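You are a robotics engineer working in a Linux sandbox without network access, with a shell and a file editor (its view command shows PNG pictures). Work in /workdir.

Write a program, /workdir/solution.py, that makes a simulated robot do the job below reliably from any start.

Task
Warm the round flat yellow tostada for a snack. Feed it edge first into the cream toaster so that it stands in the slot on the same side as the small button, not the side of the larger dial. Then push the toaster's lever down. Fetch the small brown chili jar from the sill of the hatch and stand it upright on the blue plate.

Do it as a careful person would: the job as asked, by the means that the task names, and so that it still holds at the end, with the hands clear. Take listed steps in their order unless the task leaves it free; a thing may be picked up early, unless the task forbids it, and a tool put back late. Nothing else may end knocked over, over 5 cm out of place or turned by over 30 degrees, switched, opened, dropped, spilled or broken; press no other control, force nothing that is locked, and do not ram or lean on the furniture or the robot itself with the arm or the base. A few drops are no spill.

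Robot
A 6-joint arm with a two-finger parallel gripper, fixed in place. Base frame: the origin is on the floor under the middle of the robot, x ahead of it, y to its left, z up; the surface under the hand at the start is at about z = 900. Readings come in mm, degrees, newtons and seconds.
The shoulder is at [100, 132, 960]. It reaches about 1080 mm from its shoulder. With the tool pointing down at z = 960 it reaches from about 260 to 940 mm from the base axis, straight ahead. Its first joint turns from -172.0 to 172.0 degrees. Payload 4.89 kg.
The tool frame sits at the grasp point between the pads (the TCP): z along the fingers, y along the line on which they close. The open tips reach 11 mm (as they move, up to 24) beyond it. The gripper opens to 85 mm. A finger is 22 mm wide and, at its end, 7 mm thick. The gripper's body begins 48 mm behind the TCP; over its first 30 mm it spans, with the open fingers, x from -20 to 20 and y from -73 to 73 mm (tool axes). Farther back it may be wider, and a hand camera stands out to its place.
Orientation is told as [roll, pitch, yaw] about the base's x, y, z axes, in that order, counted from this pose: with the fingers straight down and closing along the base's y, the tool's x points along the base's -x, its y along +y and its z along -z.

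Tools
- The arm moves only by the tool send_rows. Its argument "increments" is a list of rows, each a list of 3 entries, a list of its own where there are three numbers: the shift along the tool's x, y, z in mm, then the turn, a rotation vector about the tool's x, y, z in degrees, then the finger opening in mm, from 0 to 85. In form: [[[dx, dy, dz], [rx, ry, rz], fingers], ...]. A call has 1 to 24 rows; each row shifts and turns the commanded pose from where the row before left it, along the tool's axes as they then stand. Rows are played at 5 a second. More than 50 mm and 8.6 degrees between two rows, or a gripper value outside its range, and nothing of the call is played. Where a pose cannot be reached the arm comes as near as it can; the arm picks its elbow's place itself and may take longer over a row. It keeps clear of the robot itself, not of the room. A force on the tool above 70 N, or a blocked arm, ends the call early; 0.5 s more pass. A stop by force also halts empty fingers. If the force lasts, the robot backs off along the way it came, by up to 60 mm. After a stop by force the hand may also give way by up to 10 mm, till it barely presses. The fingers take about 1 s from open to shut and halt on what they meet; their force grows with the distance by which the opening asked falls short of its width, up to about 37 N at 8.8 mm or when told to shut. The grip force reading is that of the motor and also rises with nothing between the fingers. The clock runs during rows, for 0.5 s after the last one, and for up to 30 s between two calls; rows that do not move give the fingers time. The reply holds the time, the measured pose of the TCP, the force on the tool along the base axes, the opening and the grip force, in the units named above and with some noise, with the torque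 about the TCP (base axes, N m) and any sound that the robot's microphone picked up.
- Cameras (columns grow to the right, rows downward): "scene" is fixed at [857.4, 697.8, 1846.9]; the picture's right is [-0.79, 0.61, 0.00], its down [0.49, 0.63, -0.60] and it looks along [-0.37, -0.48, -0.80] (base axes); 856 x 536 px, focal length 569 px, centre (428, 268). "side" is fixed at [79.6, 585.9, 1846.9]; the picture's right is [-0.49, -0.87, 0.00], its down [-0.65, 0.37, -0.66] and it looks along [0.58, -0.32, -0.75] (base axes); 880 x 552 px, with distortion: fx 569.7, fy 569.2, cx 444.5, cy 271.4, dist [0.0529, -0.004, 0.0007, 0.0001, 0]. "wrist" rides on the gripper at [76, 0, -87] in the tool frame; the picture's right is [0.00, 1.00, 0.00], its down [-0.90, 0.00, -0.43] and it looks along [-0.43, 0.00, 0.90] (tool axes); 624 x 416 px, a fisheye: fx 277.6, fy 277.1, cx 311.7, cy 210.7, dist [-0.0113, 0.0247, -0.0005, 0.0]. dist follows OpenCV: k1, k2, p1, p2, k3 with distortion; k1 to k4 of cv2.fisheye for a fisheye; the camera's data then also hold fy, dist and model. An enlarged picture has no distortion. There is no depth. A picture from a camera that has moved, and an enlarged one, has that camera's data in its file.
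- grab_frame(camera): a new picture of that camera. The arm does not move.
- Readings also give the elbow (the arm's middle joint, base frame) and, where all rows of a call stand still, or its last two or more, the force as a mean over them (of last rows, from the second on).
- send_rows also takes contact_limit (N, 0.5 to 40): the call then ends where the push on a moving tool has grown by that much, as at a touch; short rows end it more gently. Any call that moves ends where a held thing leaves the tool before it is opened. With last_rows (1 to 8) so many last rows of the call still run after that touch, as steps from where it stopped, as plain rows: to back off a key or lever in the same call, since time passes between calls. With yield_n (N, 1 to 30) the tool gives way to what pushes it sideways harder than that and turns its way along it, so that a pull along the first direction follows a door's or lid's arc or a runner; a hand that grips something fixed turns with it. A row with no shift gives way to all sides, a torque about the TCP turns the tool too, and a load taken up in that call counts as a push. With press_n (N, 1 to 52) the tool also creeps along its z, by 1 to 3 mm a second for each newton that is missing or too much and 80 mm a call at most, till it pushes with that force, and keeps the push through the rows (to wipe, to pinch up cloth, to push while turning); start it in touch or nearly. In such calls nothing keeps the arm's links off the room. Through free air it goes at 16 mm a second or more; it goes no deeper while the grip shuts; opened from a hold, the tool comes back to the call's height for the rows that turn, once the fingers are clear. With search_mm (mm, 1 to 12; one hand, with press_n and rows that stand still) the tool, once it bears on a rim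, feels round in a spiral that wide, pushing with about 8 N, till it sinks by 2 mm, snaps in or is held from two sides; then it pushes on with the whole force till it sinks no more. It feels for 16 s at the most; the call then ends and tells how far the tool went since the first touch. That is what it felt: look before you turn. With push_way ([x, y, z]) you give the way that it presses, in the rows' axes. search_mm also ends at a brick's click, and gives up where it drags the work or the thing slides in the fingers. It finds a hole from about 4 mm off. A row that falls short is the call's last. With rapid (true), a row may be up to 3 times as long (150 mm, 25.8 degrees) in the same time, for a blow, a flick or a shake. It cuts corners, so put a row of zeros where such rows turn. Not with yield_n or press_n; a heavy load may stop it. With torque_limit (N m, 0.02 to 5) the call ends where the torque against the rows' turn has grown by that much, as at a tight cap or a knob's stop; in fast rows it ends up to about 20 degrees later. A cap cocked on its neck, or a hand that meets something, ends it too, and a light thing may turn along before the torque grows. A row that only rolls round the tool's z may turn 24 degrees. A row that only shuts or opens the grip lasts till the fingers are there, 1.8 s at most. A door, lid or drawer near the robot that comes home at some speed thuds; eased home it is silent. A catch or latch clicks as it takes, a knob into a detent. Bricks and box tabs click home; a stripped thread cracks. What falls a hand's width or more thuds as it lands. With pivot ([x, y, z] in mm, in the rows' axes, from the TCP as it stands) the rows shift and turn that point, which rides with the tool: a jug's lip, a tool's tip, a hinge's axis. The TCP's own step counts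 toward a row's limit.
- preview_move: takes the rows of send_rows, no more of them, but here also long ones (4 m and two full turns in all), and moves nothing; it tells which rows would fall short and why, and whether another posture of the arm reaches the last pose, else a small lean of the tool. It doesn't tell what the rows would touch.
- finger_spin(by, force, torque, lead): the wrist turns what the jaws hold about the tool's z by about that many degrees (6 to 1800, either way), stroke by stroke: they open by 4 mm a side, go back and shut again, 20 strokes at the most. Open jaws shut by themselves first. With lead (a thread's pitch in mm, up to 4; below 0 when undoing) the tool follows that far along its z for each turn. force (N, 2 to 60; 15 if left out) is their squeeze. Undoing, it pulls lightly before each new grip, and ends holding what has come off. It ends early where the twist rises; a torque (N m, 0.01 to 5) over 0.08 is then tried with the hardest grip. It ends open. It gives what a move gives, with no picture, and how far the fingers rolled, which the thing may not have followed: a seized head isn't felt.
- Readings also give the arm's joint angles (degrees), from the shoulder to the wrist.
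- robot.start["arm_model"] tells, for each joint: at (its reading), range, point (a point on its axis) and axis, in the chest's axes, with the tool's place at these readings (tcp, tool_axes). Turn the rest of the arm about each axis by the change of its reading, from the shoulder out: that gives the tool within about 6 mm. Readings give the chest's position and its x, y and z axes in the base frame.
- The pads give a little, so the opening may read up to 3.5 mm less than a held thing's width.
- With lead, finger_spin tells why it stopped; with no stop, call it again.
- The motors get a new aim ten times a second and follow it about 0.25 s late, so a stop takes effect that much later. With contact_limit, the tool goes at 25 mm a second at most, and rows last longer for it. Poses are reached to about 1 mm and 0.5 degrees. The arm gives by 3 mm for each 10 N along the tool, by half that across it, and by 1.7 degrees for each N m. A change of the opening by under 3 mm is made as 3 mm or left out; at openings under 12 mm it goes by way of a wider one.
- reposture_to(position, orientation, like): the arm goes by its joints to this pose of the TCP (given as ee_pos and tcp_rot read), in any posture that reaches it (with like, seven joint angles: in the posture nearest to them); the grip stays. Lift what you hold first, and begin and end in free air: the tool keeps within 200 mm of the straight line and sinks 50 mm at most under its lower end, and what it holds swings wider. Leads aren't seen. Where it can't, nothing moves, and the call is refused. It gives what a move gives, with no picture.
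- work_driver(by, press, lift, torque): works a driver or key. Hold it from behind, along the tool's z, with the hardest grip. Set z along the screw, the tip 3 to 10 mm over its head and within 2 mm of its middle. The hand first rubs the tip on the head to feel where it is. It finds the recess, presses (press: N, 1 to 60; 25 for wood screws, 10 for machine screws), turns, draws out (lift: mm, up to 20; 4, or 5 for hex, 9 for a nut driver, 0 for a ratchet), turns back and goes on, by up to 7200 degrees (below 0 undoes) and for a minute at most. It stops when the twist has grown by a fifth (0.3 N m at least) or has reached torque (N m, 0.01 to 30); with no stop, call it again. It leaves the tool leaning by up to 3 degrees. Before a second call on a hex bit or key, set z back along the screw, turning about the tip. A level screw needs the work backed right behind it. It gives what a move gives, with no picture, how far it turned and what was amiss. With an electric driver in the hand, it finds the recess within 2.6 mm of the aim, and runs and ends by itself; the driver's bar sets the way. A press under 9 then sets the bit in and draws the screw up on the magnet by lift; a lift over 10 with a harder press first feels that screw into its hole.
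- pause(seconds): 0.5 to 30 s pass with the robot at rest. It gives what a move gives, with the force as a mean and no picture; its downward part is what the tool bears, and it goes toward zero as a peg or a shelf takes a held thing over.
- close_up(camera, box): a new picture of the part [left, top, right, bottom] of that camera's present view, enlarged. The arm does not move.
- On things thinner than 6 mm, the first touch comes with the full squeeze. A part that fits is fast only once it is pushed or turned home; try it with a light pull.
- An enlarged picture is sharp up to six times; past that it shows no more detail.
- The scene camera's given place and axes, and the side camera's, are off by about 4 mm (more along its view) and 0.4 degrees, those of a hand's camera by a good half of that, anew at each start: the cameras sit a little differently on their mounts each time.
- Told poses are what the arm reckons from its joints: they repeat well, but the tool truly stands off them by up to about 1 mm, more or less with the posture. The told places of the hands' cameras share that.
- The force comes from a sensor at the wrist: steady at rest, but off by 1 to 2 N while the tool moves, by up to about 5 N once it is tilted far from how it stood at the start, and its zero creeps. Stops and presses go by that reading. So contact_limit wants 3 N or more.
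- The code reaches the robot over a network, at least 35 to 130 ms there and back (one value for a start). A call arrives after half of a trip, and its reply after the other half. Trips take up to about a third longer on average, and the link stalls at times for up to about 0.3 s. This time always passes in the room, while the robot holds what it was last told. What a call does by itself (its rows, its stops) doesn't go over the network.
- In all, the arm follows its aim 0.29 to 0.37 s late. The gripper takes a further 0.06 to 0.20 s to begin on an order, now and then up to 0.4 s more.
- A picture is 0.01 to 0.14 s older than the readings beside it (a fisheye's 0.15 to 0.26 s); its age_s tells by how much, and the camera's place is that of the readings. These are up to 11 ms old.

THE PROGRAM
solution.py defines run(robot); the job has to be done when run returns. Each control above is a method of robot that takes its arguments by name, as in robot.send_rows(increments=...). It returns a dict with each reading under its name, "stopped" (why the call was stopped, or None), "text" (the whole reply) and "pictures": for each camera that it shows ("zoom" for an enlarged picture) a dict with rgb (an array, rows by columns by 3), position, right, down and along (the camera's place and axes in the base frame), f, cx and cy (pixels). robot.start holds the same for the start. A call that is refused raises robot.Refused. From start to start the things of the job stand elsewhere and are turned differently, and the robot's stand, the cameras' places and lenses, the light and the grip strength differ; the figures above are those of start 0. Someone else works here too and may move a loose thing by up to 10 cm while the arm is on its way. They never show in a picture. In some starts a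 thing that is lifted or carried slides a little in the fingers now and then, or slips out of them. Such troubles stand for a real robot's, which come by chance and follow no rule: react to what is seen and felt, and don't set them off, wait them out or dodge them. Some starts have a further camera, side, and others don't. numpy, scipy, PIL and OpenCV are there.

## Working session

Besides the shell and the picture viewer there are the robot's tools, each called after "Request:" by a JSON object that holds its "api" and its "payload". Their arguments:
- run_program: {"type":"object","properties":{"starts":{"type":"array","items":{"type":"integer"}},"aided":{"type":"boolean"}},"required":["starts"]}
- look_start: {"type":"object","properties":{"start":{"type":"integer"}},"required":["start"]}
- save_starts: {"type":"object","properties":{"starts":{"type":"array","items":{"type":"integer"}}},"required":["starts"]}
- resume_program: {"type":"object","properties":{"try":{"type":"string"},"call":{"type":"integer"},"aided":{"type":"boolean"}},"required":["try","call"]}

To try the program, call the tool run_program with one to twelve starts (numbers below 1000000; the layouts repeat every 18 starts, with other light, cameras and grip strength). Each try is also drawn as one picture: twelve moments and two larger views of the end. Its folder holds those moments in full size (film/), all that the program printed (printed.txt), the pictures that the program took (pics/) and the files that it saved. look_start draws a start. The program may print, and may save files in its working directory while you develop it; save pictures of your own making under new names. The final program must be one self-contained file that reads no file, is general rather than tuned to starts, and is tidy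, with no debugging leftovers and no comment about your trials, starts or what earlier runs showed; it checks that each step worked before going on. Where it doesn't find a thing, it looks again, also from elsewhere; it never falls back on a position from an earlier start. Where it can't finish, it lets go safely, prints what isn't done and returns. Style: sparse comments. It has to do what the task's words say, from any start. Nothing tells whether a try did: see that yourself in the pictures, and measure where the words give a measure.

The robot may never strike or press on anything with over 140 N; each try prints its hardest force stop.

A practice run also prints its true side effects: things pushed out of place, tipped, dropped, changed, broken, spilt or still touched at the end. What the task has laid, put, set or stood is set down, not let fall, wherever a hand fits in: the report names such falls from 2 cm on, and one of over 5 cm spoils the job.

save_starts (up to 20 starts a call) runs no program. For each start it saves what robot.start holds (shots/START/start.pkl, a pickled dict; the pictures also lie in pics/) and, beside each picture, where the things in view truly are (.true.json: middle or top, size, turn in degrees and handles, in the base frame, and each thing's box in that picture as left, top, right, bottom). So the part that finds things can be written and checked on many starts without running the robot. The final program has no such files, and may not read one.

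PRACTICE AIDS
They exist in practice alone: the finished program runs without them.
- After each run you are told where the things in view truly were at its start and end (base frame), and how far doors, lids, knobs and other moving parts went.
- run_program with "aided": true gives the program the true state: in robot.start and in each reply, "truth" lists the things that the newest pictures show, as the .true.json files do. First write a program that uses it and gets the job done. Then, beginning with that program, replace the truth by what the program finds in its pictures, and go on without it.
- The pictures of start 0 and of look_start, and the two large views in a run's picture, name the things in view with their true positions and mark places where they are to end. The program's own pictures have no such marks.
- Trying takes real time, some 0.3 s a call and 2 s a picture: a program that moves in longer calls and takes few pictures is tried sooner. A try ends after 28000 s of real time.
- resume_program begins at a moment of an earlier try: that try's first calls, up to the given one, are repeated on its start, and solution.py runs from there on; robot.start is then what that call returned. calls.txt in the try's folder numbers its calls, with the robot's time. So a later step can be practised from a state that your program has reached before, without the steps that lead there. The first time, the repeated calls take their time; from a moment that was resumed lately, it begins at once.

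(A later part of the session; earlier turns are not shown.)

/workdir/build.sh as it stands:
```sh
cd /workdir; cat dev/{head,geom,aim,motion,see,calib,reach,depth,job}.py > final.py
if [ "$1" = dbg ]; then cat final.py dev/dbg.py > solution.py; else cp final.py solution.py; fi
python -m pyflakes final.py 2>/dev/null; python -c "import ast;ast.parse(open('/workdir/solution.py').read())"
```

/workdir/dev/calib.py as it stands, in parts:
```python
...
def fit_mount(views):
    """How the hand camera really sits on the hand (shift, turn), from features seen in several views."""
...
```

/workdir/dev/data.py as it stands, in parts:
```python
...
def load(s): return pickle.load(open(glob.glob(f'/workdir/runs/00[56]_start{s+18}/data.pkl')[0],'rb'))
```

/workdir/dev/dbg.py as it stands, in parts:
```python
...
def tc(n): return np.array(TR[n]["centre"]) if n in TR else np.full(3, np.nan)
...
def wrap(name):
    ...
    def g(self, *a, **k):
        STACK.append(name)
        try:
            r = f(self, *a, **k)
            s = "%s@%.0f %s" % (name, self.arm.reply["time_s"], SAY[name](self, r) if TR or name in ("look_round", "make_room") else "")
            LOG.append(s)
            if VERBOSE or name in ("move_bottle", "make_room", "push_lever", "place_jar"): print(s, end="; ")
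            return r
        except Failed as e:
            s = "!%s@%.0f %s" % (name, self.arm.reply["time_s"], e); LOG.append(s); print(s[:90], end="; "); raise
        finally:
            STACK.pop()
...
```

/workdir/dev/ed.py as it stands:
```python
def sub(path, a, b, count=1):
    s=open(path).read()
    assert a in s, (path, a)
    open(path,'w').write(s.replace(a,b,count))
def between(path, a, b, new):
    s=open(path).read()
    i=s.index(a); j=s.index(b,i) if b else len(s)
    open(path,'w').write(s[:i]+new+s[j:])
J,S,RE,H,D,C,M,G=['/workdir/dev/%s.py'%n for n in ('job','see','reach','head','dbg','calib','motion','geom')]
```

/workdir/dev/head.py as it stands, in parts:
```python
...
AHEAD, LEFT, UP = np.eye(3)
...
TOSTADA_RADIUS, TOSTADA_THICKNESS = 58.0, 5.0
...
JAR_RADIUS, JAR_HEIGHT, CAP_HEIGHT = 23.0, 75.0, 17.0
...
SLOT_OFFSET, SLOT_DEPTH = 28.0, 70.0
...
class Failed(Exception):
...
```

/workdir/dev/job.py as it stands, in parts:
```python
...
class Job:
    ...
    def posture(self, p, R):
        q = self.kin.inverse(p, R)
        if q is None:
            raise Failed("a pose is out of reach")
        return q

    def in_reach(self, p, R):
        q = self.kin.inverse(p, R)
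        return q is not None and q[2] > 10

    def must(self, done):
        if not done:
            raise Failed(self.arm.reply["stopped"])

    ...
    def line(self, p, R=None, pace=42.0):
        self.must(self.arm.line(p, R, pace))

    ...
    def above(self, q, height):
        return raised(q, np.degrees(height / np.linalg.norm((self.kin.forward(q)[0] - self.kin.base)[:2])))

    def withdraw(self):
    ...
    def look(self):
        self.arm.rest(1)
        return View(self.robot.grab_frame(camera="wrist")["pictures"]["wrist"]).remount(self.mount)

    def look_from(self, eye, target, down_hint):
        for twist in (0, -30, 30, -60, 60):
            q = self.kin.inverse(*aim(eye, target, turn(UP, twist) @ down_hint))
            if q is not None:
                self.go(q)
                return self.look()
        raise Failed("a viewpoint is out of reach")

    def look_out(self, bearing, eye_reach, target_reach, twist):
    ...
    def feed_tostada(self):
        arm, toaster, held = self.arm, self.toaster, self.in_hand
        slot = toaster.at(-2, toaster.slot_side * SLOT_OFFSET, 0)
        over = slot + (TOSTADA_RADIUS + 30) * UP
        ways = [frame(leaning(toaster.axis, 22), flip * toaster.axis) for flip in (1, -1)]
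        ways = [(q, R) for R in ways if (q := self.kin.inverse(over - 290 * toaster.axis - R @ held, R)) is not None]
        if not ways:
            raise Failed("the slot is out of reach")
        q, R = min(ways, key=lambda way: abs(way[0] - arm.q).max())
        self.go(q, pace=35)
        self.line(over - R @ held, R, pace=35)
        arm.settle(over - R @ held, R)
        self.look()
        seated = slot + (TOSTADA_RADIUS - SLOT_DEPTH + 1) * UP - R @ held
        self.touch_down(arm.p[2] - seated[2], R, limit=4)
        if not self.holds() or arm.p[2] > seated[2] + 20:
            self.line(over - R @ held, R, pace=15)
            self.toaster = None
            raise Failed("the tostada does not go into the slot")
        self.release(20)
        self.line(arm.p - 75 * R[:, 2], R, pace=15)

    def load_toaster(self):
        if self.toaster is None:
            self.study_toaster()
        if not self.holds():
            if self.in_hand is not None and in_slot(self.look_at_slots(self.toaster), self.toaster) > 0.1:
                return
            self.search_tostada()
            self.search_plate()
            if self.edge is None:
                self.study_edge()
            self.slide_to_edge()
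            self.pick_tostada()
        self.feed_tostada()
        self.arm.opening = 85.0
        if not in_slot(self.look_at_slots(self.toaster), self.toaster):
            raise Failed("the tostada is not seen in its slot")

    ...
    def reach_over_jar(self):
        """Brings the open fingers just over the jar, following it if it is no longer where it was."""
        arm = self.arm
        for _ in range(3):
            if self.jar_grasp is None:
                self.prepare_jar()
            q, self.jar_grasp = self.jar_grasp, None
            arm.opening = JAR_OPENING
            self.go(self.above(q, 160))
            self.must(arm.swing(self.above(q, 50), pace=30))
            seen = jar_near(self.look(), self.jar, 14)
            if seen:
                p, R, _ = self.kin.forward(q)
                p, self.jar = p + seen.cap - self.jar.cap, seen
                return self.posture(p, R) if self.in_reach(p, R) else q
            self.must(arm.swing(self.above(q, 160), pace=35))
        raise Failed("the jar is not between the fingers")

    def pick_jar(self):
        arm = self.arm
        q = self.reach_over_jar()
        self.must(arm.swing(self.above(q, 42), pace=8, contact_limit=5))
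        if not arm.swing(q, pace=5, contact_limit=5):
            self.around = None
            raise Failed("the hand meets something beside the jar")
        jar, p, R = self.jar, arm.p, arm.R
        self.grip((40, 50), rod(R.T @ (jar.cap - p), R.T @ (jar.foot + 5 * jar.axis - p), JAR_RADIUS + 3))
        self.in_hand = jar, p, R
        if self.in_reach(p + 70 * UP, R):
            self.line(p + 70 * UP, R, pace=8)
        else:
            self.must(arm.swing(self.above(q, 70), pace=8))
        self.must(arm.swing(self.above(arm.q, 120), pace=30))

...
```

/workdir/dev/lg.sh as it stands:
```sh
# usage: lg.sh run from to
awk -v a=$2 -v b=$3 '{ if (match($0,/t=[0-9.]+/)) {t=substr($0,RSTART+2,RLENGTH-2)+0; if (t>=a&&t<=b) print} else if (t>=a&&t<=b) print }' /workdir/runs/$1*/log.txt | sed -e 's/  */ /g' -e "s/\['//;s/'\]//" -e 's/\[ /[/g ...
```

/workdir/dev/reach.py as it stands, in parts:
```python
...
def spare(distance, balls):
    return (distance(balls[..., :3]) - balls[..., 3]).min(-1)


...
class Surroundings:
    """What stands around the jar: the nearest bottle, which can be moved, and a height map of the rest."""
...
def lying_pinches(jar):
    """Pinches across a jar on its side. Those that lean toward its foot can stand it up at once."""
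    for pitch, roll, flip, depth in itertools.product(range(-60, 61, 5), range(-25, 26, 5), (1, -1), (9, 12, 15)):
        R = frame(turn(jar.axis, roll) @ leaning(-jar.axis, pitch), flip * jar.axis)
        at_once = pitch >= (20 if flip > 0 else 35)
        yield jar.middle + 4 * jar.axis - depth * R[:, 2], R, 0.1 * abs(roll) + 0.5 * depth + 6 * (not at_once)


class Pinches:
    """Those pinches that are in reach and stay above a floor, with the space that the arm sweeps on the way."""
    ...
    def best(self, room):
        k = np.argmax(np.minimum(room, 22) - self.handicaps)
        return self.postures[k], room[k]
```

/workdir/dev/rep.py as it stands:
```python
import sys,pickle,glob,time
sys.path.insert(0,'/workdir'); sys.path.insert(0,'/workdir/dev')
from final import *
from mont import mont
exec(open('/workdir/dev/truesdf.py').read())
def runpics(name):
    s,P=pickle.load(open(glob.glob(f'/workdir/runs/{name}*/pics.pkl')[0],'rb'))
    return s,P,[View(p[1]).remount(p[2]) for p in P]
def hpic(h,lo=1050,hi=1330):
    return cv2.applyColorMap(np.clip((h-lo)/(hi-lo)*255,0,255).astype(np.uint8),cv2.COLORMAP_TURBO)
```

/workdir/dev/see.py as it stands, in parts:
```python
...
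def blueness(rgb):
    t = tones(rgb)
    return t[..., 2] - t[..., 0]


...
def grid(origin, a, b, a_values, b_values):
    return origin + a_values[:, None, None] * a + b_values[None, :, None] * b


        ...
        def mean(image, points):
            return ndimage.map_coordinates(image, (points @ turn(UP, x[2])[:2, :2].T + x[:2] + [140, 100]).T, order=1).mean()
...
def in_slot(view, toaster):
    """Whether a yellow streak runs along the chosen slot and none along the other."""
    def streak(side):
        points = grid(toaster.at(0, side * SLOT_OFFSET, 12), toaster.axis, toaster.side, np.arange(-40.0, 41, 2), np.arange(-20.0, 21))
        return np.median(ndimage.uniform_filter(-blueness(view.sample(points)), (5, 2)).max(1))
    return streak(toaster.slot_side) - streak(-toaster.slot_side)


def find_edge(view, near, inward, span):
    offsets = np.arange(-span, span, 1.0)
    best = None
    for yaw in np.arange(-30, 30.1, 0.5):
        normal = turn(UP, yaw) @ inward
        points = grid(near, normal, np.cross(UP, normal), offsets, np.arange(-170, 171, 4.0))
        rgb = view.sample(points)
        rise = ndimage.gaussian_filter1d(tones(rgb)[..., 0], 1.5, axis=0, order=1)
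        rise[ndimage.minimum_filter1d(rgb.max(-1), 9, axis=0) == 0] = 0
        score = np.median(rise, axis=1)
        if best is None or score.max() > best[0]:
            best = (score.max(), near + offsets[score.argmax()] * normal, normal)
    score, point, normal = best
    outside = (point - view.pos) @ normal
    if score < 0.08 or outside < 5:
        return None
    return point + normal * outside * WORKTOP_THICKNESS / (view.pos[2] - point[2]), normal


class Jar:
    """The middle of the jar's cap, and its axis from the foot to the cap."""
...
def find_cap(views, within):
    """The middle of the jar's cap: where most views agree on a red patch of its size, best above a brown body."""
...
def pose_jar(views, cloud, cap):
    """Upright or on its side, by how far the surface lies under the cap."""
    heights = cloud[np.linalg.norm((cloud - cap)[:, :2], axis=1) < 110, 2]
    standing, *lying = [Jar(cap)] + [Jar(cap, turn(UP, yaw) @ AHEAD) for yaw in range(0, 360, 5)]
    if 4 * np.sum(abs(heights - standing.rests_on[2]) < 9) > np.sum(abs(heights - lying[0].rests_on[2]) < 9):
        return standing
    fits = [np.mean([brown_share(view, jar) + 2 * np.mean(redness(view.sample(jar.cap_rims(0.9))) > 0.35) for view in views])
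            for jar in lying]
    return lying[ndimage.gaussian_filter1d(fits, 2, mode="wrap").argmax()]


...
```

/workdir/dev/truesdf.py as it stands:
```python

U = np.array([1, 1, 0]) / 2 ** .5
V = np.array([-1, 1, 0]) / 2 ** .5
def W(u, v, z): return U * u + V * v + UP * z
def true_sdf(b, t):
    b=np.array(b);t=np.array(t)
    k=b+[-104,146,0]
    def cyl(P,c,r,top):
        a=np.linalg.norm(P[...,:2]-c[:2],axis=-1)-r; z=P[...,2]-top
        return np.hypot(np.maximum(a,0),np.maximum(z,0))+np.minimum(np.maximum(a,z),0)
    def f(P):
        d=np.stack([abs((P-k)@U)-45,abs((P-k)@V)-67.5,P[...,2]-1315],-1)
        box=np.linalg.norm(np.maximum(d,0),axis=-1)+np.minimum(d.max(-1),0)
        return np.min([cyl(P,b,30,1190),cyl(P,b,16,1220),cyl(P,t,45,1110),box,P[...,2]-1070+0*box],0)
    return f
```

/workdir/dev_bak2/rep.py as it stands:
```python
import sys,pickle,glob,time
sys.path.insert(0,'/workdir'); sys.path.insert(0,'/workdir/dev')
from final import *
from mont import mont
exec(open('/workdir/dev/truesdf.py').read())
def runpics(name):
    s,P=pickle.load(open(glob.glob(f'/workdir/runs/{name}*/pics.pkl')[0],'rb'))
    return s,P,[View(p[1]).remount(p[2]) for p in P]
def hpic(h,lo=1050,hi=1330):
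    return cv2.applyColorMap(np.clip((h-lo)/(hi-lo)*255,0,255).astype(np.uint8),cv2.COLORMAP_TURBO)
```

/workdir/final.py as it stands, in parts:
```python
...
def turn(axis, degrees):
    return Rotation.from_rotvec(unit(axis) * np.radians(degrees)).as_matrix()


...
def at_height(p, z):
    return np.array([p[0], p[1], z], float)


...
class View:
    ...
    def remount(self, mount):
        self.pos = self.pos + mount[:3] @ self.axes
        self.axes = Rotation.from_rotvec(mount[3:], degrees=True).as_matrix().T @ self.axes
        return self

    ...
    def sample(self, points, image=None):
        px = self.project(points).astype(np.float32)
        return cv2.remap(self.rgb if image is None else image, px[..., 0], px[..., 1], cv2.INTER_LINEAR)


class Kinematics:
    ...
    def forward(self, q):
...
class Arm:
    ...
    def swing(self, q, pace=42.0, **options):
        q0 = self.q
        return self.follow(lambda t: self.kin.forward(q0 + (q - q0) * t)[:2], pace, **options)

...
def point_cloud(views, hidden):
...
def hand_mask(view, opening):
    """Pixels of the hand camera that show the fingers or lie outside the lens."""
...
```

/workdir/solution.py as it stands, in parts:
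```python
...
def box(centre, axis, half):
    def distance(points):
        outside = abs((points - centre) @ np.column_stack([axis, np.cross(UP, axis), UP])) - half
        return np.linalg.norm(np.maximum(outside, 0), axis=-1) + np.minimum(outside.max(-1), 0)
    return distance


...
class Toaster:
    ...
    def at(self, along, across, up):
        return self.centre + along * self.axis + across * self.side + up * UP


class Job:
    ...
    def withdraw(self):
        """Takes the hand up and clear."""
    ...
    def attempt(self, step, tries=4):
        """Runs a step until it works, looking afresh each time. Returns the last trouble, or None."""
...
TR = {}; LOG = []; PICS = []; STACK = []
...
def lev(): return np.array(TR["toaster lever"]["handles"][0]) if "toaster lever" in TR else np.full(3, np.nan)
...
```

```bash
cd /workdir; python - <<'E'
exec(open('/workdir/dev/ed.py').read())
sub(S,'def find_edge(','''def slid_across(view, centre, R):
    """How far the held tostada lies off centre along the tool's x, by where its rim ends in the picture."""
    xs = np.arange(15.0, 100)
    yellow = -blueness(view.sample(grid(centre, R[:, 0], R[:, 1], xs, np.arange(-8.0, 9))))
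    streak = ndimage.uniform_filter(yellow, 3)[:, 6:11].max(1) - yellow[:, [0, 1, -2, -1]].mean(1)
    return np.clip(xs[np.cumsum(streak - np.median(streak[:20]) / 2).argmax()] - TOSTADA_RADIUS, -25, 25)


def find_edge(''')
sub(S,'return streak(toaster.slot_side) - streak(-toaster.slot_side)','return streak(toaster.slot_side) - streak(-toaster.slot_side) > 0.22')
sub(J,'self.toaster), self.toaster) > 0.1:','self.toaster), self.toaster):')
sub(J,'''        self.look()
        seated = slot + (TOSTADA_RADIUS - SLOT_DEPTH + 1) * UP - R @ held
''','''        slid = slid_across(self.look(), arm.p + R @ held, R)
        if abs(slid) > 4:
            held = held + [slid, 0, 0]
            self.line(over - R @ held, R, pace=10)
        seated = slot + (TOSTADA_RADIUS - SLOT_DEPTH + 1) * UP - R @ held
''')
sub(J,'seated[2] + 20','seated[2] + 35')
sub(J,'''                p, self.jar = p + seen.cap - self.jar.cap, seen
                return self.posture(p, R) if self.in_reach(p, R) else q''','''                shift = (seen.cap - self.jar.cap) / 2
                self.jar = Jar(self.jar.cap + shift, seen.axis)
                return self.posture(p + shift, R) if self.in_reach(p + shift, R) else q''')
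sub(J,'''        self.must(arm.swing(self.above(q, 42), pace=8, contact_limit=5))
        if not arm.swing(q, pace=5, contact_limit=5):
            self.around = None
            raise Failed("the hand meets something beside the jar")
''','''        if not arm.swing(q, pace=5, contact_limit=5):
            if arm.p[2] > self.kin.forward(q)[0][2] + 6:
                self.around = None
                raise Failed("the hand meets something beside the jar")
            self.must(arm.swing(self.above(arm.q, 5), pace=5))
''')
sub(S,'''    standing, *lying = [Jar(cap)] + [Jar(cap, turn(UP, yaw) @ AHEAD) for yaw in range(0, 360, 5)]
    if 4 * np.sum(abs(heights - standing.rests_on[2]) < 9) > np.sum(abs(heights - lying[0].rests_on[2]) < 9):
        return standing
''','''    low, high = (heights[abs(heights - level) < 12] for level in (Jar(cap).foot[2], cap[2] - JAR_RADIUS - 3))
    if 4 * len(low) >= len(high):
        return Jar(cap)
    lying = [Jar(at_height(cap, np.median(high) + JAR_RADIUS), turn(UP, yaw) @ AHEAD) for yaw in range(0, 360, 5)]
''')
E
bash build.sh dbg
cat > /tmp/a.py <<'E'
exec(open('/workdir/dev/rep.py').read())
for n in range(36,45):
    s,P,Vs=runpics(f'014_start{n}')
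    m=fit_mount([View(s['pictures']['wrist'])]+[View(p[1]) for p in P[:6]])
    f=[i for i,p in enumerate(P) if p[0][-1:]==['feed_tostada']][-1]
    p,R,T=P[f][3:6]
    print(n,(R.T@(T['dry tostada']['centre']-p)).round(),slid_across(View(P[f][1]).remount(m),p+49*R[:,2],R))
s,P,Vs=runpics('014_start39')
m=fit_mount([View(s['pictures']['wrist'])]+[View(p[1]) for p in P[:6]])
kin=Kinematics(s)
for a in (36,41):
    vs=[View(p[1]).remount(m) for p in P[a:a+5]]
    cap=find_cap(vs,lambda p:np.linalg.norm(p-[560,802,1136])<200); cl=point_cloud(vs,hand_mask(vs[0],68)); j=pose_jar(vs,cl,cap)
    A=Surroundings(cl,j); pin=Pinches(kin,lying_pinches(j),68,A.level+3)
    for room in (spare(A.distance,pin.balls),spare(A.to_rest,pin.balls)):
        q,r=pin.best(room); p,R,_=kin.forward(q)
        print(j.middle.round(),j.axis.round(2),A.bottle.round(),len(pin.postures),q.round(),round(r),'pitch %.0f'%np.degrees(np.arcsin(-R[:,2]@j.axis)),R[:,0]@j.axis)
E
python /tmp/a.py; tail -5 runs/014_start39/calls.txt | cut -c1-150;  grep -n "26[5-7]\.[0-9]" runs/014_start39/calls.txt | cut -c1-150
```

```text
36 [ 3.  0. 56.] 4.0
37 [ 2.  0. 51.] 3.0
38 [10. -0. 64.] 11.0
39 [-3. -1. 55.] -1.0
40 [-1.  0. 53.] -1.0
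41 [-0.  0. 49.] -1.0
42 [-2.  1. 49.] 0.0
43 [-1. -0. 49.] 1.0
44 [-1. -1. 49.] -1.0
[ 562.  725. 1094.] [ 0.17 -0.98  0.  ] [ 494.  661. 1218.] 340 [ 51.  57.  16.  85. 107. 130.] -1 pitch -5 -0.9961977707211052
[ 562.  725. 1094.] [ 0.17 -0.98  0.  ] [ 494.  661. 1218.] 340 [ 34.  45.  47. 101.  44. -56.] 21 pitch 45 0.707116198510417
[ 560.  723. 1096.] [ 0.26 -0.97  0.  ] [ 495.  664. 1218.] 322 [ 36.  54.  23.  77.  52. -64.] -15 pitch 35 0.8191630324994444
[ 560.  723. 1096.] [ 0.26 -0.97  0.  ] [ 495.  664. 1218.] 322 [ 34.  40.  59. 121.  44. -62.] 25 pitch 50 0.642779802133587
182 309.0 s send_rows
183 310.0 s send_rows
184 310.1 s grab_frame
185 323.2 s send_rows
186 324.6 s send_rows
152:152 265.8 s send_rows
153:153 267.2 s send_rows
```

```bash
cd /workdir; cat > dev/resume.py <<'E'


def _run(robot):
    s, P = pickle.load(open("/workdir/runs/SRC/pics.pkl", "rb"))
    for k in s:
        if k not in robot.start or k == "pictures": robot.start[k] = s[k]
    TR.update(P[-1][5])
    job = Job(robot)
    job.mount = fit_mount([View(s["pictures"]["wrist"])] + [View(p[1]) for p in P[:6]])
    t = Toaster(lev() + 148.5 * U + 27 * UP, U)
    job.solids["toaster"] = box(t.at(-10, 0, -95), U, (150, 85, 95))
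    job.solids["counter"] = box(at_height(lev() + 725 * U, 0), U, (1000, 2000, 924))
    job.solids["sill"] = box(at_height(lev() + 392 * U, 0), U, (112, 2000, 1070))
    job.jar = Jar(at_height(P[0][5]["chili jar"]["centre"], 1136))
    job.withdraw()
    print(job.attempt(job.serve_jar, tries=7), job.attempt(job.tidy_up))
    job.withdraw()
VERBOSE = True
E
cat > dev/mkres.sh <<'E'
cd /workdir; bash build.sh dbg; sed "s/SRC/$1/" dev/resume.py >> solution.py
E
bash dev/mkres.sh 014_start39
```

```text
(no output)
```

Request:
{"api": "resume_program", "payload": {"try": "014_start39", "call": 153, "aided": true}}

```text
start 39: the program ran to its end; ended at 580 s after 153 calls; force stops 0; side effects: none; picture: runs/015_start39/film.png
truly, at the start (base frame, mm): dry tostada middle [682.0, -276.0, 902.0], turned -127.0 degrees; left toaster slot top [851.0, 71.0, 1020.0], turned 45.0 degrees; toaster lever middle [849.0, 29.0, 1026.0], slid to -0.0 (shut 0.0, open 76.0); chili jar middle [560.0, 802.0, 1107.0], turned 32.0 degrees; lunch plate middle [617.0, 201.0, 912.0], turned -51.0 degrees
truly, at the end (base frame, mm): dry tostada middle [840.0, 78.0, 1077.0], turned -146.0 degrees; left toaster slot top [851.0, 71.0, 1020.0], turned 45.0 degrees; toaster lever middle [849.0, 29.0, 1026.0], slid to -0.0 (shut 0.0, open 76.0); chili jar middle [619.0, 200.0, 942.0], turned -72.0 degrees; lunch plate middle [617.0, 201.0, 912.0], turned -51.0 degrees; vinegar bottle middle [491.0, 658.0, 1145.0], turned -43.0 degrees; black wooden block middle [391.0, 804.0, 1197.0], turned 135.0 degrees; yellow tin middle [700.0, 601.0, 1090.0], turned 135.0 degrees
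truly, parts that move: toaster lever slides from 0 (shut) to 76 (open) mm: -0 at the start, -0 to 76 on the way, -0 at the end; top baking drawer slides from 0 (shut) to 400 (open) mm: 0 at the start, 0 to 0 on the way, 0 at the end; toaster browning dial turns from 0 (shut) to 250 (open) degrees: 100 at the start, 100 to 100 on the way, 100 at the end; toaster cancel button slides from 0 (shut) to 2 (open) mm: -0 at the start, -0 to -0 on the way, -0 at the end
survey@287 (1.2 1.9 0.6) lying [ 0.17 -0.98  0.  ]; move_bottle@319 [ 87. -50.   0.]; make_room@319 room 21; !pick_jar@337 stopped in row 4: the held thing left the tool; the commanded pose is now th; survey@363 (3.2 2.4 -0.8) lying [-0. -1.  0.]; make_room@363 room 20; !pick_jar@393 stopped in row 8: the held thing left the tool; the commanded pose is now th; survey@418 (1.2 3.0 -1.5) lying [ 0.26 -0.97  0.  ]; make_room@418 room 21; pick_jar@451 42.0; place_jar@482 (10.6 -2.1 15.0); survey@509 (2.7 0.2 4.3) lying [-0.71 -0.71  0.  ]; make_room@509 room 25; pick_jar@538 44.1; place_jar@557 (0.7 -2.1 30.0); tidy_up@579 ; None None
```

```bash
cd /workdir; bash dev/lg.sh 015_start39 322 338; bash dev/lg.sh 015_start39 380 394;  bash dev/lg.sh 015_start39 438 483; bash dev/lg.sh 015_start39 526 553
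```

```text
 pick_jar t=323.8 p=[532 689 1262.7] F=[-0.1 0.7 -1 ] gap=68.8/0 [563 723 1093]/89 
 pick_jar t=325.8 p=[553.1 712.3 1157.7] F=[0.1 0.6 -1 ] gap=68.8/0 [563 723 1093]/89 
 pick_jar t=326.8 p=[553.2 712.3 1157.7] F=[0 0.6 -0.6] gap=68.8/0 [563 723 1093]/89 
 pick_jar t=330.3 p=[560.7 718.2 1108.7] F=[0 0.5 -0.4] gap=68.8/0 [563 723 1093]/89 
 pick_jar t=332.7 p=[560.6 718.2 1108.9] F=[0 0.1 2.7] gap=42.0/42 [565 724 1092]/89 
 pick_jar t=335.7 p=[550.9 707.2 1176.2] F=[0.1 0.9 -2.2] gap=42.0/42 [556 714 1160]/92 
 pick_jar t=337.2 p=[538 693.9 1238.8] F=[0.3 0.7 -0.7] gap=7.2/1 stopped in row 4: the held thing left the tool; the co[598 743 1093]/89 
!pick_jar@337 stopped in row 4: the held thing left the tool; the commanded pose is now the measured one
 pick_jar t=382.3 p=[573 712.3 1263 ] F=[-0.2 0.3 -0.5] gap=68.4/0 [604 743 1093]/89 
 pick_jar t=384.3 p=[591.9 734.7 1156 ] F=[-0.2 0.5 -0.6] gap=68.4/0 [604 743 1093]/89 
 pick_jar t=385.3 p=[592.1 734.6 1155.7] F=[0.2 0.6 -0.7] gap=68.4/0 [604 743 1093]/89 
 pick_jar t=388.8 p=[598.7 739.5 1104.7] F=[0.3 0.8 -0.1] gap=68.4/0 [604 743 1093]/89 
 pick_jar t=390.6 p=[598.7 739.4 1105.1] F=[0.2 0.7 0.2] gap=42.0/42 [605 743 1092]/89 
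 pick_jar t=392.7 p=[592.2 731.6 1155.3] F=[0 0.8 -1.1] gap=0.0/11 stopped in row 8: the held thing left the tool; the c[606 765 1093]/89 
!pick_jar@393 stopped in row 8: the held thing left the tool; the commanded pose is now the measured one
 pick_jar t=439.6 p=[595.6 752.9 1154.5] F=[0.1 0.6 0.1] gap=68.0/0 [606 765 1093]/89 
 pick_jar t=440.5 p=[595.7 752.8 1154.5] F=[-0.1 0.5 0 ] gap=68.0/0 [606 765 1093]/89 
 pick_jar t=443.8 p=[602.9 757.8 1105.1] F=[-0.2 0.2 -0.2] gap=68.0/0 [606 765 1093]/89 
 pick_jar t=446.1 p=[602.8 757.9 1105.8] F=[0.2 0.6 2.6] gap=42.0/42 [607 765 1092]/89 
 pick_jar t=449.1 p=[593.4 747.6 1173.7] F=[0.1 0.2 -2.4] gap=42.0/42 [598 755 1160]/91 
 pick_jar t=451.3 p=[568.5 722.5 1288.6] F=[-0.5 0.7 -1.5] gap=42.0/42 [574 731 1277]/95 
pick_jar@451 42.0
 place_jar t=454.6 p=[706.2 314 1356 ] F=[0 0.5 -1.4] gap=42.0/42 [710 317 1341]/66 
 place_jar t=458.0 p=[513.6 -64.7 1412.5] F=[1 -0.1 -0.6] gap=41.6/40 [508 -64 1394]/79 
 place_jar t=459.0 p=[513.9 -64.6 1412.4] F=[1.1 0 -0.1] gap=41.6/40 [509 -64 1394]/79 
 place_jar t=464.1 p=[663.4 69.7 1385.5] F=[-0.3 0.8 -1.8] gap=41.6/39 [679 80 1376]/123 
 place_jar t=465.1 p=[663.5 69.5 1385.5] F=[-0.2 0.6 -1.8] gap=41.6/39 [680 79 1376]/123 
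 place_jar t=468.3 p=[534.7 209.9 1156.2] F=[0.4 0.1 -1.4] gap=41.6/39 [550 216 1140]/100 
 place_jar t=469.3 p=[534.9 209.8 1156.2] F=[0.4 0.3 -1.5] gap=41.6/39 [550 216 1140]/100 
 place_jar t=472.0 p=[607.7 202.2 986.1] F=[0.3 0.4 -0.9] gap=41.6/39 [623 208 970]/100 
 place_jar t=472.9 p=[607.6 202.2 985.8] F=[0.5 0.5 -1 ] gap=41.6/39 [623 208 969]/100 
 place_jar t=476.9 p=[608.7 202 950.4] F=[0.5 0.7 -0.1] gap=41.6/39 stopped in row 16: the force on the tool changed by [624 208 934]/100 
 place_jar t=478.2 p=[608.7 202 950.4] F=[0.5 0.4 0 ] gap=68.4/0 [626 207 927]/89 
 place_jar t=480.2 p=[595.7 203.9 1027.7] F=[0.9 0.3 -0.5] gap=68.4/0 [626 207 927]/89 
 place_jar t=482.2 p=[536.4 210 1156.5] F=[0.8 -0.1 -0.7] gap=68.4/0 [626 207 927]/89 
place_jar@482 (10.6 -2.1 15.0)
 pick_jar t=526.3 p=[620.1 201.2 980.6] F=[-0.5 0.7 -1.7] gap=68.4/0 [626 207 927]/89 
 pick_jar t=527.3 p=[620.1 201.2 980.8] F=[-0.7 0.7 -1.9] gap=68.4/0 [626 207 927]/89 
 pick_jar t=530.4 p=[617.6 199.7 937 ] F=[-0.6 0.6 -0.7] gap=68.4/0 [626 207 927]/89 
 pick_jar t=532.6 p=[617.5 199.7 937.1] F=[-0.7 0.4 -0.5] gap=44.1/43 [626 208 927]/89 
 pick_jar t=535.6 p=[617.8 200.4 1006.9] F=[-0.1 0.7 -3.1] gap=44.1/42 [626 208 997]/89 
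 pick_jar t=537.6 p=[598.3 202.2 1110.8] F=[-0.9 1.2 -3.8] gap=44.1/43 [608 210 1103]/96 
pick_jar@538 44.1
 place_jar t=542.6 p=[534.4 285.6 1143 ] F=[1.5 0.5 -1.6] gap=44.1/42 [541 278 1131]/1 
 place_jar t=543.6 p=[534.6 285.7 1142.7] F=[1.3 0.6 -1.7] gap=44.1/42 [542 279 1131]/1 
 place_jar t=546.3 p=[613.3 206.2 998.9] F=[1.2 1.1 -1.1] gap=44.1/42 [620 199 987]/1 
 place_jar t=547.3 p=[613.2 206.3 999.1] F=[1.1 1 -1.1] gap=44.1/42 [620 199 987]/1 
 place_jar t=551.8 p=[613.2 206.2 954.5] F=[1.1 0 -1.2] gap=42.8/38 stopped in row 19: the force on the tool changed by [621 199 943]/0 
```

```bash
cd /workdir; python - <<'E'
exec(open('/workdir/dev/ed.py').read())
sub(RE,'(9, 12, 15)','(3, 6, 9, 12, 15)')
sub(D,'''    return r
Arm.note''','''    global HELD
    n = min(("dry tostada", "chili jar", "vinegar bottle"), key=lambda n: np.nan_to_num(np.linalg.norm(tc(n) - self.p), nan=1e9))
    if self.opening == 0 and self.gap > 2.5 and np.linalg.norm(tc(n) - self.p) < 90:
        o = self.R.T @ (tc(n) - self.p)
        if HELD is None: HELD = [o, reply["time_s"], self.p]
        elif np.linalg.norm(o - HELD[0]) > 5:
            print("[%s slid %s +%.0fs dz%.0f]" % (n[-5:], (o - HELD[0]).round(), reply["time_s"] - HELD[1], self.p[2] - HELD[2][2]), end=" "); HELD[0] = o
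    else: HELD = None
    return r
HELD = None
Arm.note''')
sub(D,'print(s[:90], end="; "); raise','(not getattr(e, "told", 0)) and print(s[:70], end="; "); e.told = 1; raise')
E
bash build.sh dbg
```

```text
(no output)
```

Request:
{"api": "run_program", "payload": {"starts": [45,46,47,48,49,50,51,52,53], "aided": true}}

```text
start 45: the program ran to its end; ended at 232 s after 125 calls; force stops 0; side effects: none; picture: runs/016_start45/film.png
truly, at the start (base frame, mm): dry tostada middle [660.0, -115.0, 902.0], turned -69.0 degrees; toaster lever middle [849.0, 29.0, 1026.0], slid to -0.0 (shut 0.0, open 76.0); chili jar middle [641.0, 747.0, 1107.0], turned 30.0 degrees; lunch plate middle [630.0, 156.0, 912.0], turned 139.0 degrees
truly, at the end (base frame, mm): dry tostada middle [847.0, 67.0, 999.0], turned 71.0 degrees; toaster lever middle [849.0, 29.0, 951.0], slid to 75.4 (shut 0.0, open 76.0); chili jar middle [631.0, 155.0, 942.0], turned 9.0 degrees; lunch plate middle [630.0, 156.0, 912.0], turned 139.0 degrees
truly, parts that move: toaster lever slides from 0 (shut) to 76 (open) mm: -0 at the start, -0 to 76 on the way, 75.4 at the end; toaster browning dial turns from 0 (shut) to 250 (open) degrees: 100 at the start, 100 to 100 on the way, 100 at the end; toaster cancel button slides from 0 (shut) to 2 (open) mm: -0 at the start, -0 to -0 on the way, -0 at the end; top school drawer slides from 0 (shut) to 400 (open) mm: 0 at the start, 0 to 0 on the way, 0 at the end; top baking drawer slides from 0 (shut) to 400 (open) mm: 0 at the start, 0 to 0 on the way, 0 at the end
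move_bottle@163 [-37. -10.   0.]; make_room@163 room 16; push_lever@182 ; place_jar@225 (0.0 -1.4 30.0);

start 46: the program ran to its end; ended at 202 s after 115 calls; force stops 0; side effects: none; picture: runs/016_start46/film.png
truly, at the start (base frame, mm): dry tostada middle [746.0, -169.0, 902.0], turned -74.0 degrees; toaster lever middle [849.0, 29.0, 1026.0], slid to -0.0 (shut 0.0, open 76.0); chili jar middle [622.0, 752.0, 1107.0], turned -73.0 degrees; lunch plate middle [466.0, 125.0, 912.0], turned -45.0 degrees
truly, at the end (base frame, mm): dry tostada middle [848.0, 70.0, 1001.0], turned 66.0 degrees; toaster lever middle [849.0, 29.0, 951.0], slid to 75.4 (shut 0.0, open 76.0); chili jar middle [466.0, 124.0, 942.0], turned -83.0 degrees; lunch plate middle [466.0, 125.0, 912.0], turned -45.0 degrees
truly, parts that move: toaster lever slides from 0 (shut) to 76 (open) mm: -0 at the start, -0 to 76 on the way, 75.4 at the end; toaster browning dial turns from 0 (shut) to 250 (open) degrees: 100 at the start, 100 to 100 on the way, 100 at the end; toaster cancel button slides from 0 (shut) to 2 (open) mm: -0 at the start, -0 to -0 on the way, -0 at the end; top school drawer slides from 0 (shut) to 400 (open) mm: 0 at the start, 0 to 0 on the way, 0 at the end; top baking drawer slides from 0 (shut) to 400 (open) mm: 0 at the start, 0 to 0 on the way, 0 at the end
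make_room@130 room 22; push_lever@156 ; place_jar@198 (-0.7 -0.7 30.0);

start 47: the program ran to its end; ended at 212 s after 116 calls; force stops 0; side effects: none; picture: runs/016_start47/film.png
truly, at the start (base frame, mm): dry tostada middle [644.0, -122.0, 902.0], turned -153.0 degrees; toaster lever middle [885.0, 64.0, 1026.0], slid to -0.0 (shut 0.0, open 76.0); chili jar middle [696.0, 742.0, 1107.0], turned -146.0 degrees; lunch plate middle [657.0, 193.0, 912.0], turned 149.0 degrees
truly, at the end (base frame, mm): dry tostada middle [890.0, 110.0, 998.0], turned -121.0 degrees; toaster lever middle [885.0, 64.0, 951.0], slid to 75.4 (shut 0.0, open 76.0); chili jar middle [657.0, 195.0, 942.0], turned -135.0 degrees; lunch plate middle [657.0, 193.0, 912.0], turned 149.0 degrees
truly, parts that move: toaster lever slides from 0 (shut) to 76 (open) mm: -0 at the start, -0 to 76 on the way, 75.4 at the end; toaster browning dial turns from 0 (shut) to 250 (open) degrees: 100 at the start, 100 to 100 on the way, 100 at the end; toaster cancel button slides from 0 (shut) to 2 (open) mm: -0 at the start, -0 to -0 on the way, -0 at the end; top school drawer slides from 0 (shut) to 400 (open) mm: 0 at the start, 0 to 0 on the way, 0 at the end; top baking drawer slides from 0 (shut) to 400 (open) mm: 0 at the start, 0 to 0 on the way, 0 at the end
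move_bottle@149 [-37. -10.   0.]; make_room@149 room 26; push_lever@166 ; [i jar slid [ 9.  1. 24.] +3s dz68] place_jar@205 (1.4 1.4 30.0);

start 48: the program ran to its end; ended at 213 s after 117 calls; force stops 0; side effects: none; picture: runs/016_start48/film.png
truly, at the start (base frame, mm): dry tostada middle [677.0, -183.0, 902.0], turned 43.0 degrees; toaster lever middle [885.0, 64.0, 1026.0], slid to -0.0 (shut 0.0, open 76.0); chili jar middle [699.0, 728.0, 1107.0], turned 46.0 degrees; lunch plate middle [663.0, 216.0, 912.0], turned -103.0 degrees
truly, at the end (base frame, mm): dry tostada middle [874.0, 106.0, 1002.0], turned 41.0 degrees; toaster lever middle [885.0, 64.0, 951.0], slid to 75.4 (shut 0.0, open 76.0); chili jar middle [664.0, 214.0, 942.0], turned 57.0 degrees; lunch plate middle [663.0, 216.0, 912.0], turned -103.0 degrees
truly, parts that move: toaster lever slides from 0 (shut) to 76 (open) mm: -0 at the start, -0 to 76 on the way, 75.4 at the end; toaster browning dial turns from 0 (shut) to 250 (open) degrees: 100 at the start, 100 to 100 on the way, 100 at the end; toaster cancel button slides from 0 (shut) to 2 (open) mm: -0 at the start, -0 to -0 on the way, -0 at the end; top school drawer slides from 0 (shut) to 400 (open) mm: 0 at the start, 0 to 0 on the way, 0 at the end; top baking drawer slides from 0 (shut) to 400 (open) mm: 0 at the start, 0 to 0 on the way, 0 at the end
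move_bottle@151 [-27. -27.   0.]; make_room@151 room 18; push_lever@168 ; place_jar@206 (-0.7 -2.1 30.0);

start 49: the program ran to its end; ended at 266 s after 145 calls; force stops 0; side effects: none; picture: runs/016_start49/film.png
truly, at the start (base frame, mm): dry tostada middle [795.0, -158.0, 902.0], turned -24.0 degrees; toaster lever middle [885.0, 64.0, 1026.0], slid to -0.0 (shut 0.0, open 76.0); chili jar middle [706.0, 754.0, 1107.0], turned 89.0 degrees; lunch plate middle [554.0, 139.0, 912.0], turned 72.0 degrees
truly, at the end (base frame, mm): dry tostada middle [876.0, 106.0, 1001.0], turned 49.0 degrees; toaster lever middle [885.0, 64.0, 951.0], slid to 75.4 (shut 0.0, open 76.0); chili jar middle [552.0, 138.0, 942.0], turned 89.0 degrees; lunch plate middle [554.0, 139.0, 912.0], turned 72.0 degrees
truly, parts that move: toaster lever slides from 0 (shut) to 76 (open) mm: -0 at the start, -0 to 76 on the way, 75.4 at the end; toaster browning dial turns from 0 (shut) to 250 (open) degrees: 100 at the start, 100 to 100 on the way, 100 at the end; toaster cancel button slides from 0 (shut) to 2 (open) mm: -0 at the start, -0 to -0 on the way, -0 at the end; top school drawer slides from 0 (shut) to 400 (open) mm: 0 at the start, 0 to 0 on the way, 0 at the end; top baking drawer slides from 0 (shut) to 400 (open) mm: 0 at the start, 0 to 0 on the way, 0 at the end
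move_bottle@161 [-33. -19.   0.]; make_room@161 room 23; push_lever@182 ; [i jar slid [-40.   2.  53.] +3s dz66] !pick_jar@199 stopped in row 11: the held thing left the tool; the com; make_room@214 room 22; [i jar slid [-4. -1.  4.] +8s dz126] place_jar@259 (-2.1 0.7 30.0);

start 50: the program ran to its end; ended at 632 s after 394 calls; force stops 0; side effects: chili jar o1 tipped; chili jar o1 on the floor; chili jar o1 was dropped, not set down; picture: runs/016_start50/film.png
truly, at the start (base frame, mm): dry tostada middle [566.0, -243.0, 902.0], turned 61.0 degrees; toaster lever middle [849.0, -42.0, 1026.0], slid to -0.0 (shut 0.0, open 76.0); chili jar middle [487.0, 599.0, 1107.0], turned -45.0 degrees; lunch plate middle [612.0, 105.0, 912.0], turned -107.0 degrees
truly, at the end (base frame, mm): dry tostada middle [847.0, -14.0, 1073.0], turned 86.0 degrees; toaster lever middle [849.0, -42.0, 1026.0], slid to -0.0 (shut 0.0, open 76.0); lunch plate middle [612.0, 105.0, 912.0], turned -107.0 degrees; black wooden block middle [499.0, 703.0, 1197.0], turned 135.0 degrees
truly, parts that move: toaster lever slides from 0 (shut) to 76 (open) mm: -0 at the start, -0 to 76 on the way, -0 at the end; toaster browning dial turns from 0 (shut) to 250 (open) degrees: 100 at the start, 100 to 100 on the way, 100 at the end; toaster cancel button slides from 0 (shut) to 2 (open) mm: -0 at the start, -0 to -0 on the way, -0 at the end; top school drawer slides from 0 (shut) to 400 (open) mm: 0 at the start, 0 to 0 on the way, 0 at the end; top baking drawer slides from 0 (shut) to 400 (open) mm: 0 at the start, 0 to 0 on the way, 0 at the end
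[stada slid [12.  0. 10.] +8s dz320] [stada slid [3. 1. 5.] +19s dz275] make_room@116 room 18; !push_lever@142 the lever did not stay down; push_lever@162 ; make_room@168 room 19; [i jar slid [4. 0. 4.] +3s dz69] [i jar slid [5. 0. 4.] +5s dz182] !place_jar@190 stopped in row 11: the held thing left the tool; the co; !survey@214 the jar is not seen from above; !survey@299 the jar is not seen; !survey@382 the jar is not seen; !survey@464 the jar is not seen; !survey@547 the jar is not seen; !survey@629 the jar is not seen; Not done: the jar is not on the plate (the jar is not seen).

start 51: the program ran to its end; ended at 225 s after 126 calls; force stops 0; side effects: none; picture: runs/016_start51/film.png
truly, at the start (base frame, mm): dry tostada middle [713.0, -179.0, 902.0], turned 31.0 degrees; toaster lever middle [849.0, 29.0, 1026.0], slid to -0.0 (shut 0.0, open 76.0); chili jar middle [502.0, 684.0, 1107.0], turned 47.0 degrees; lunch plate middle [590.0, 155.0, 912.0], turned 40.0 degrees
truly, at the end (base frame, mm): dry tostada middle [849.0, 71.0, 1001.0], turned 37.0 degrees; toaster lever middle [849.0, 29.0, 951.0], slid to 75.4 (shut 0.0, open 76.0); chili jar middle [591.0, 152.0, 942.0], turned 67.0 degrees; lunch plate middle [590.0, 155.0, 912.0], turned 40.0 degrees
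truly, parts that move: toaster lever slides from 0 (shut) to 76 (open) mm: -0 at the start, -0 to 76 on the way, 75.4 at the end; toaster browning dial turns from 0 (shut) to 250 (open) degrees: 100 at the start, 100 to 100 on the way, 100 at the end; toaster cancel button slides from 0 (shut) to 2 (open) mm: -0 at the start, -0 to -0 on the way, -0 at the end; top school drawer slides from 0 (shut) to 400 (open) mm: 0 at the start, 0 to 0 on the way, 0 at the end; top baking drawer slides from 0 (shut) to 400 (open) mm: 0 at the start, 0 to 0 on the way, 0 at the end
move_bottle@157 [ 37. -10.   0.]; make_room@157 room 21; push_lever@177 ; place_jar@218 (-1.4 -2.8 30.0);

start 52: the program ran to its end; ended at 218 s after 125 calls; force stops 0; side effects: none; picture: runs/016_start52/film.png
truly, at the start (base frame, mm): dry tostada middle [715.0, -131.0, 902.0], turned 140.0 degrees; toaster lever middle [885.0, 64.0, 1026.0], slid to -0.0 (shut 0.0, open 76.0); chili jar middle [692.0, 760.0, 1107.0], turned -107.0 degrees; lunch plate middle [637.0, 262.0, 912.0], turned -50.0 degrees
truly, at the end (base frame, mm): dry tostada middle [885.0, 105.0, 999.0], turned -128.0 degrees; toaster lever middle [885.0, 64.0, 951.0], slid to 75.4 (shut 0.0, open 76.0); chili jar middle [636.0, 260.0, 942.0], turned -103.0 degrees; lunch plate middle [637.0, 262.0, 912.0], turned -50.0 degrees
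truly, parts that move: toaster lever slides from 0 (shut) to 76 (open) mm: -0 at the start, -0 to 76 on the way, 75.4 at the end; toaster browning dial turns from 0 (shut) to 250 (open) degrees: 100 at the start, 100 to 100 on the way, 100 at the end; toaster cancel button slides from 0 (shut) to 2 (open) mm: -0 at the start, -0 to -0 on the way, -0 at the end; top school drawer slides from 0 (shut) to 400 (open) mm: 0 at the start, 0 to 0 on the way, 0 at the end; top baking drawer slides from 0 (shut) to 400 (open) mm: 0 at the start, 0 to 0 on the way, 0 at the end
move_bottle@153 [-27. -27.   0.]; make_room@153 room 20; push_lever@173 ; [i jar slid [-5.  0.  4.] +10s dz16] [i jar slid [-4.  0.  4.] +14s dz-119] place_jar@211 (-2.1 -0.7 30.0);

start 53: the program ran to its end; ended at 188 s after 112 calls; force stops 0; side effects: none; picture: runs/016_start53/film.png
truly, at the start (base frame, mm): dry tostada middle [660.0, -187.0, 902.0], turned -7.0 degrees; left toaster slot top [851.0, 71.0, 1020.0], turned 45.0 degrees; toaster lever middle [849.0, 29.0, 1026.0], slid to -0.0 (shut 0.0, open 76.0); chili jar middle [626.0, 670.0, 1107.0], turned 47.0 degrees; lunch plate middle [621.0, 187.0, 912.0], turned -95.0 degrees
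truly, at the end (base frame, mm): dry tostada middle [850.0, 74.0, 1001.0], turned 43.0 degrees; toaster lever middle [849.0, 29.0, 951.0], slid to 75.4 (shut 0.0, open 76.0); chili jar middle [622.0, 184.0, 942.0], turned 36.0 degrees; lunch plate middle [621.0, 187.0, 912.0], turned -95.0 degrees; plastic cup middle [873.0, 357.0, 1140.0], turned 135.0 degrees; toaster cancel button middle [753.0, -25.0, 938.0], slid to -0.0 (shut 0.0, open 2.0); toaster middle [871.0, 51.0, 995.0], turned -45.0 degrees; art brush middle [992.0, 217.0, 1208.0], turned 135.0 degrees; art brush middle [977.0, 274.0, 1208.0], turned 134.0 degrees
truly, parts that move: toaster lever slides from 0 (shut) to 76 (open) mm: -0 at the start, -0 to 75.6 on the way, 75.4 at the end; toaster cancel button slides from 0 (shut) to 2 (open) mm: -0 at the start, -0 to -0 on the way, -0 at the end; toaster browning dial turns from 0 (shut) to 250 (open) degrees: 100 at the start, 100 to 100 on the way, 100 at the end; top school drawer slides from 0 (shut) to 400 (open) mm: 0 at the start, 0 to 0 on the way, 0 at the end; top baking drawer slides from 0 (shut) to 400 (open) mm: 0 at the start, 0 to 0 on the way, 0 at the end
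make_room@121 room 25; push_lever@148 ; place_jar@184 (-1.4 -2.8 30.0);
```

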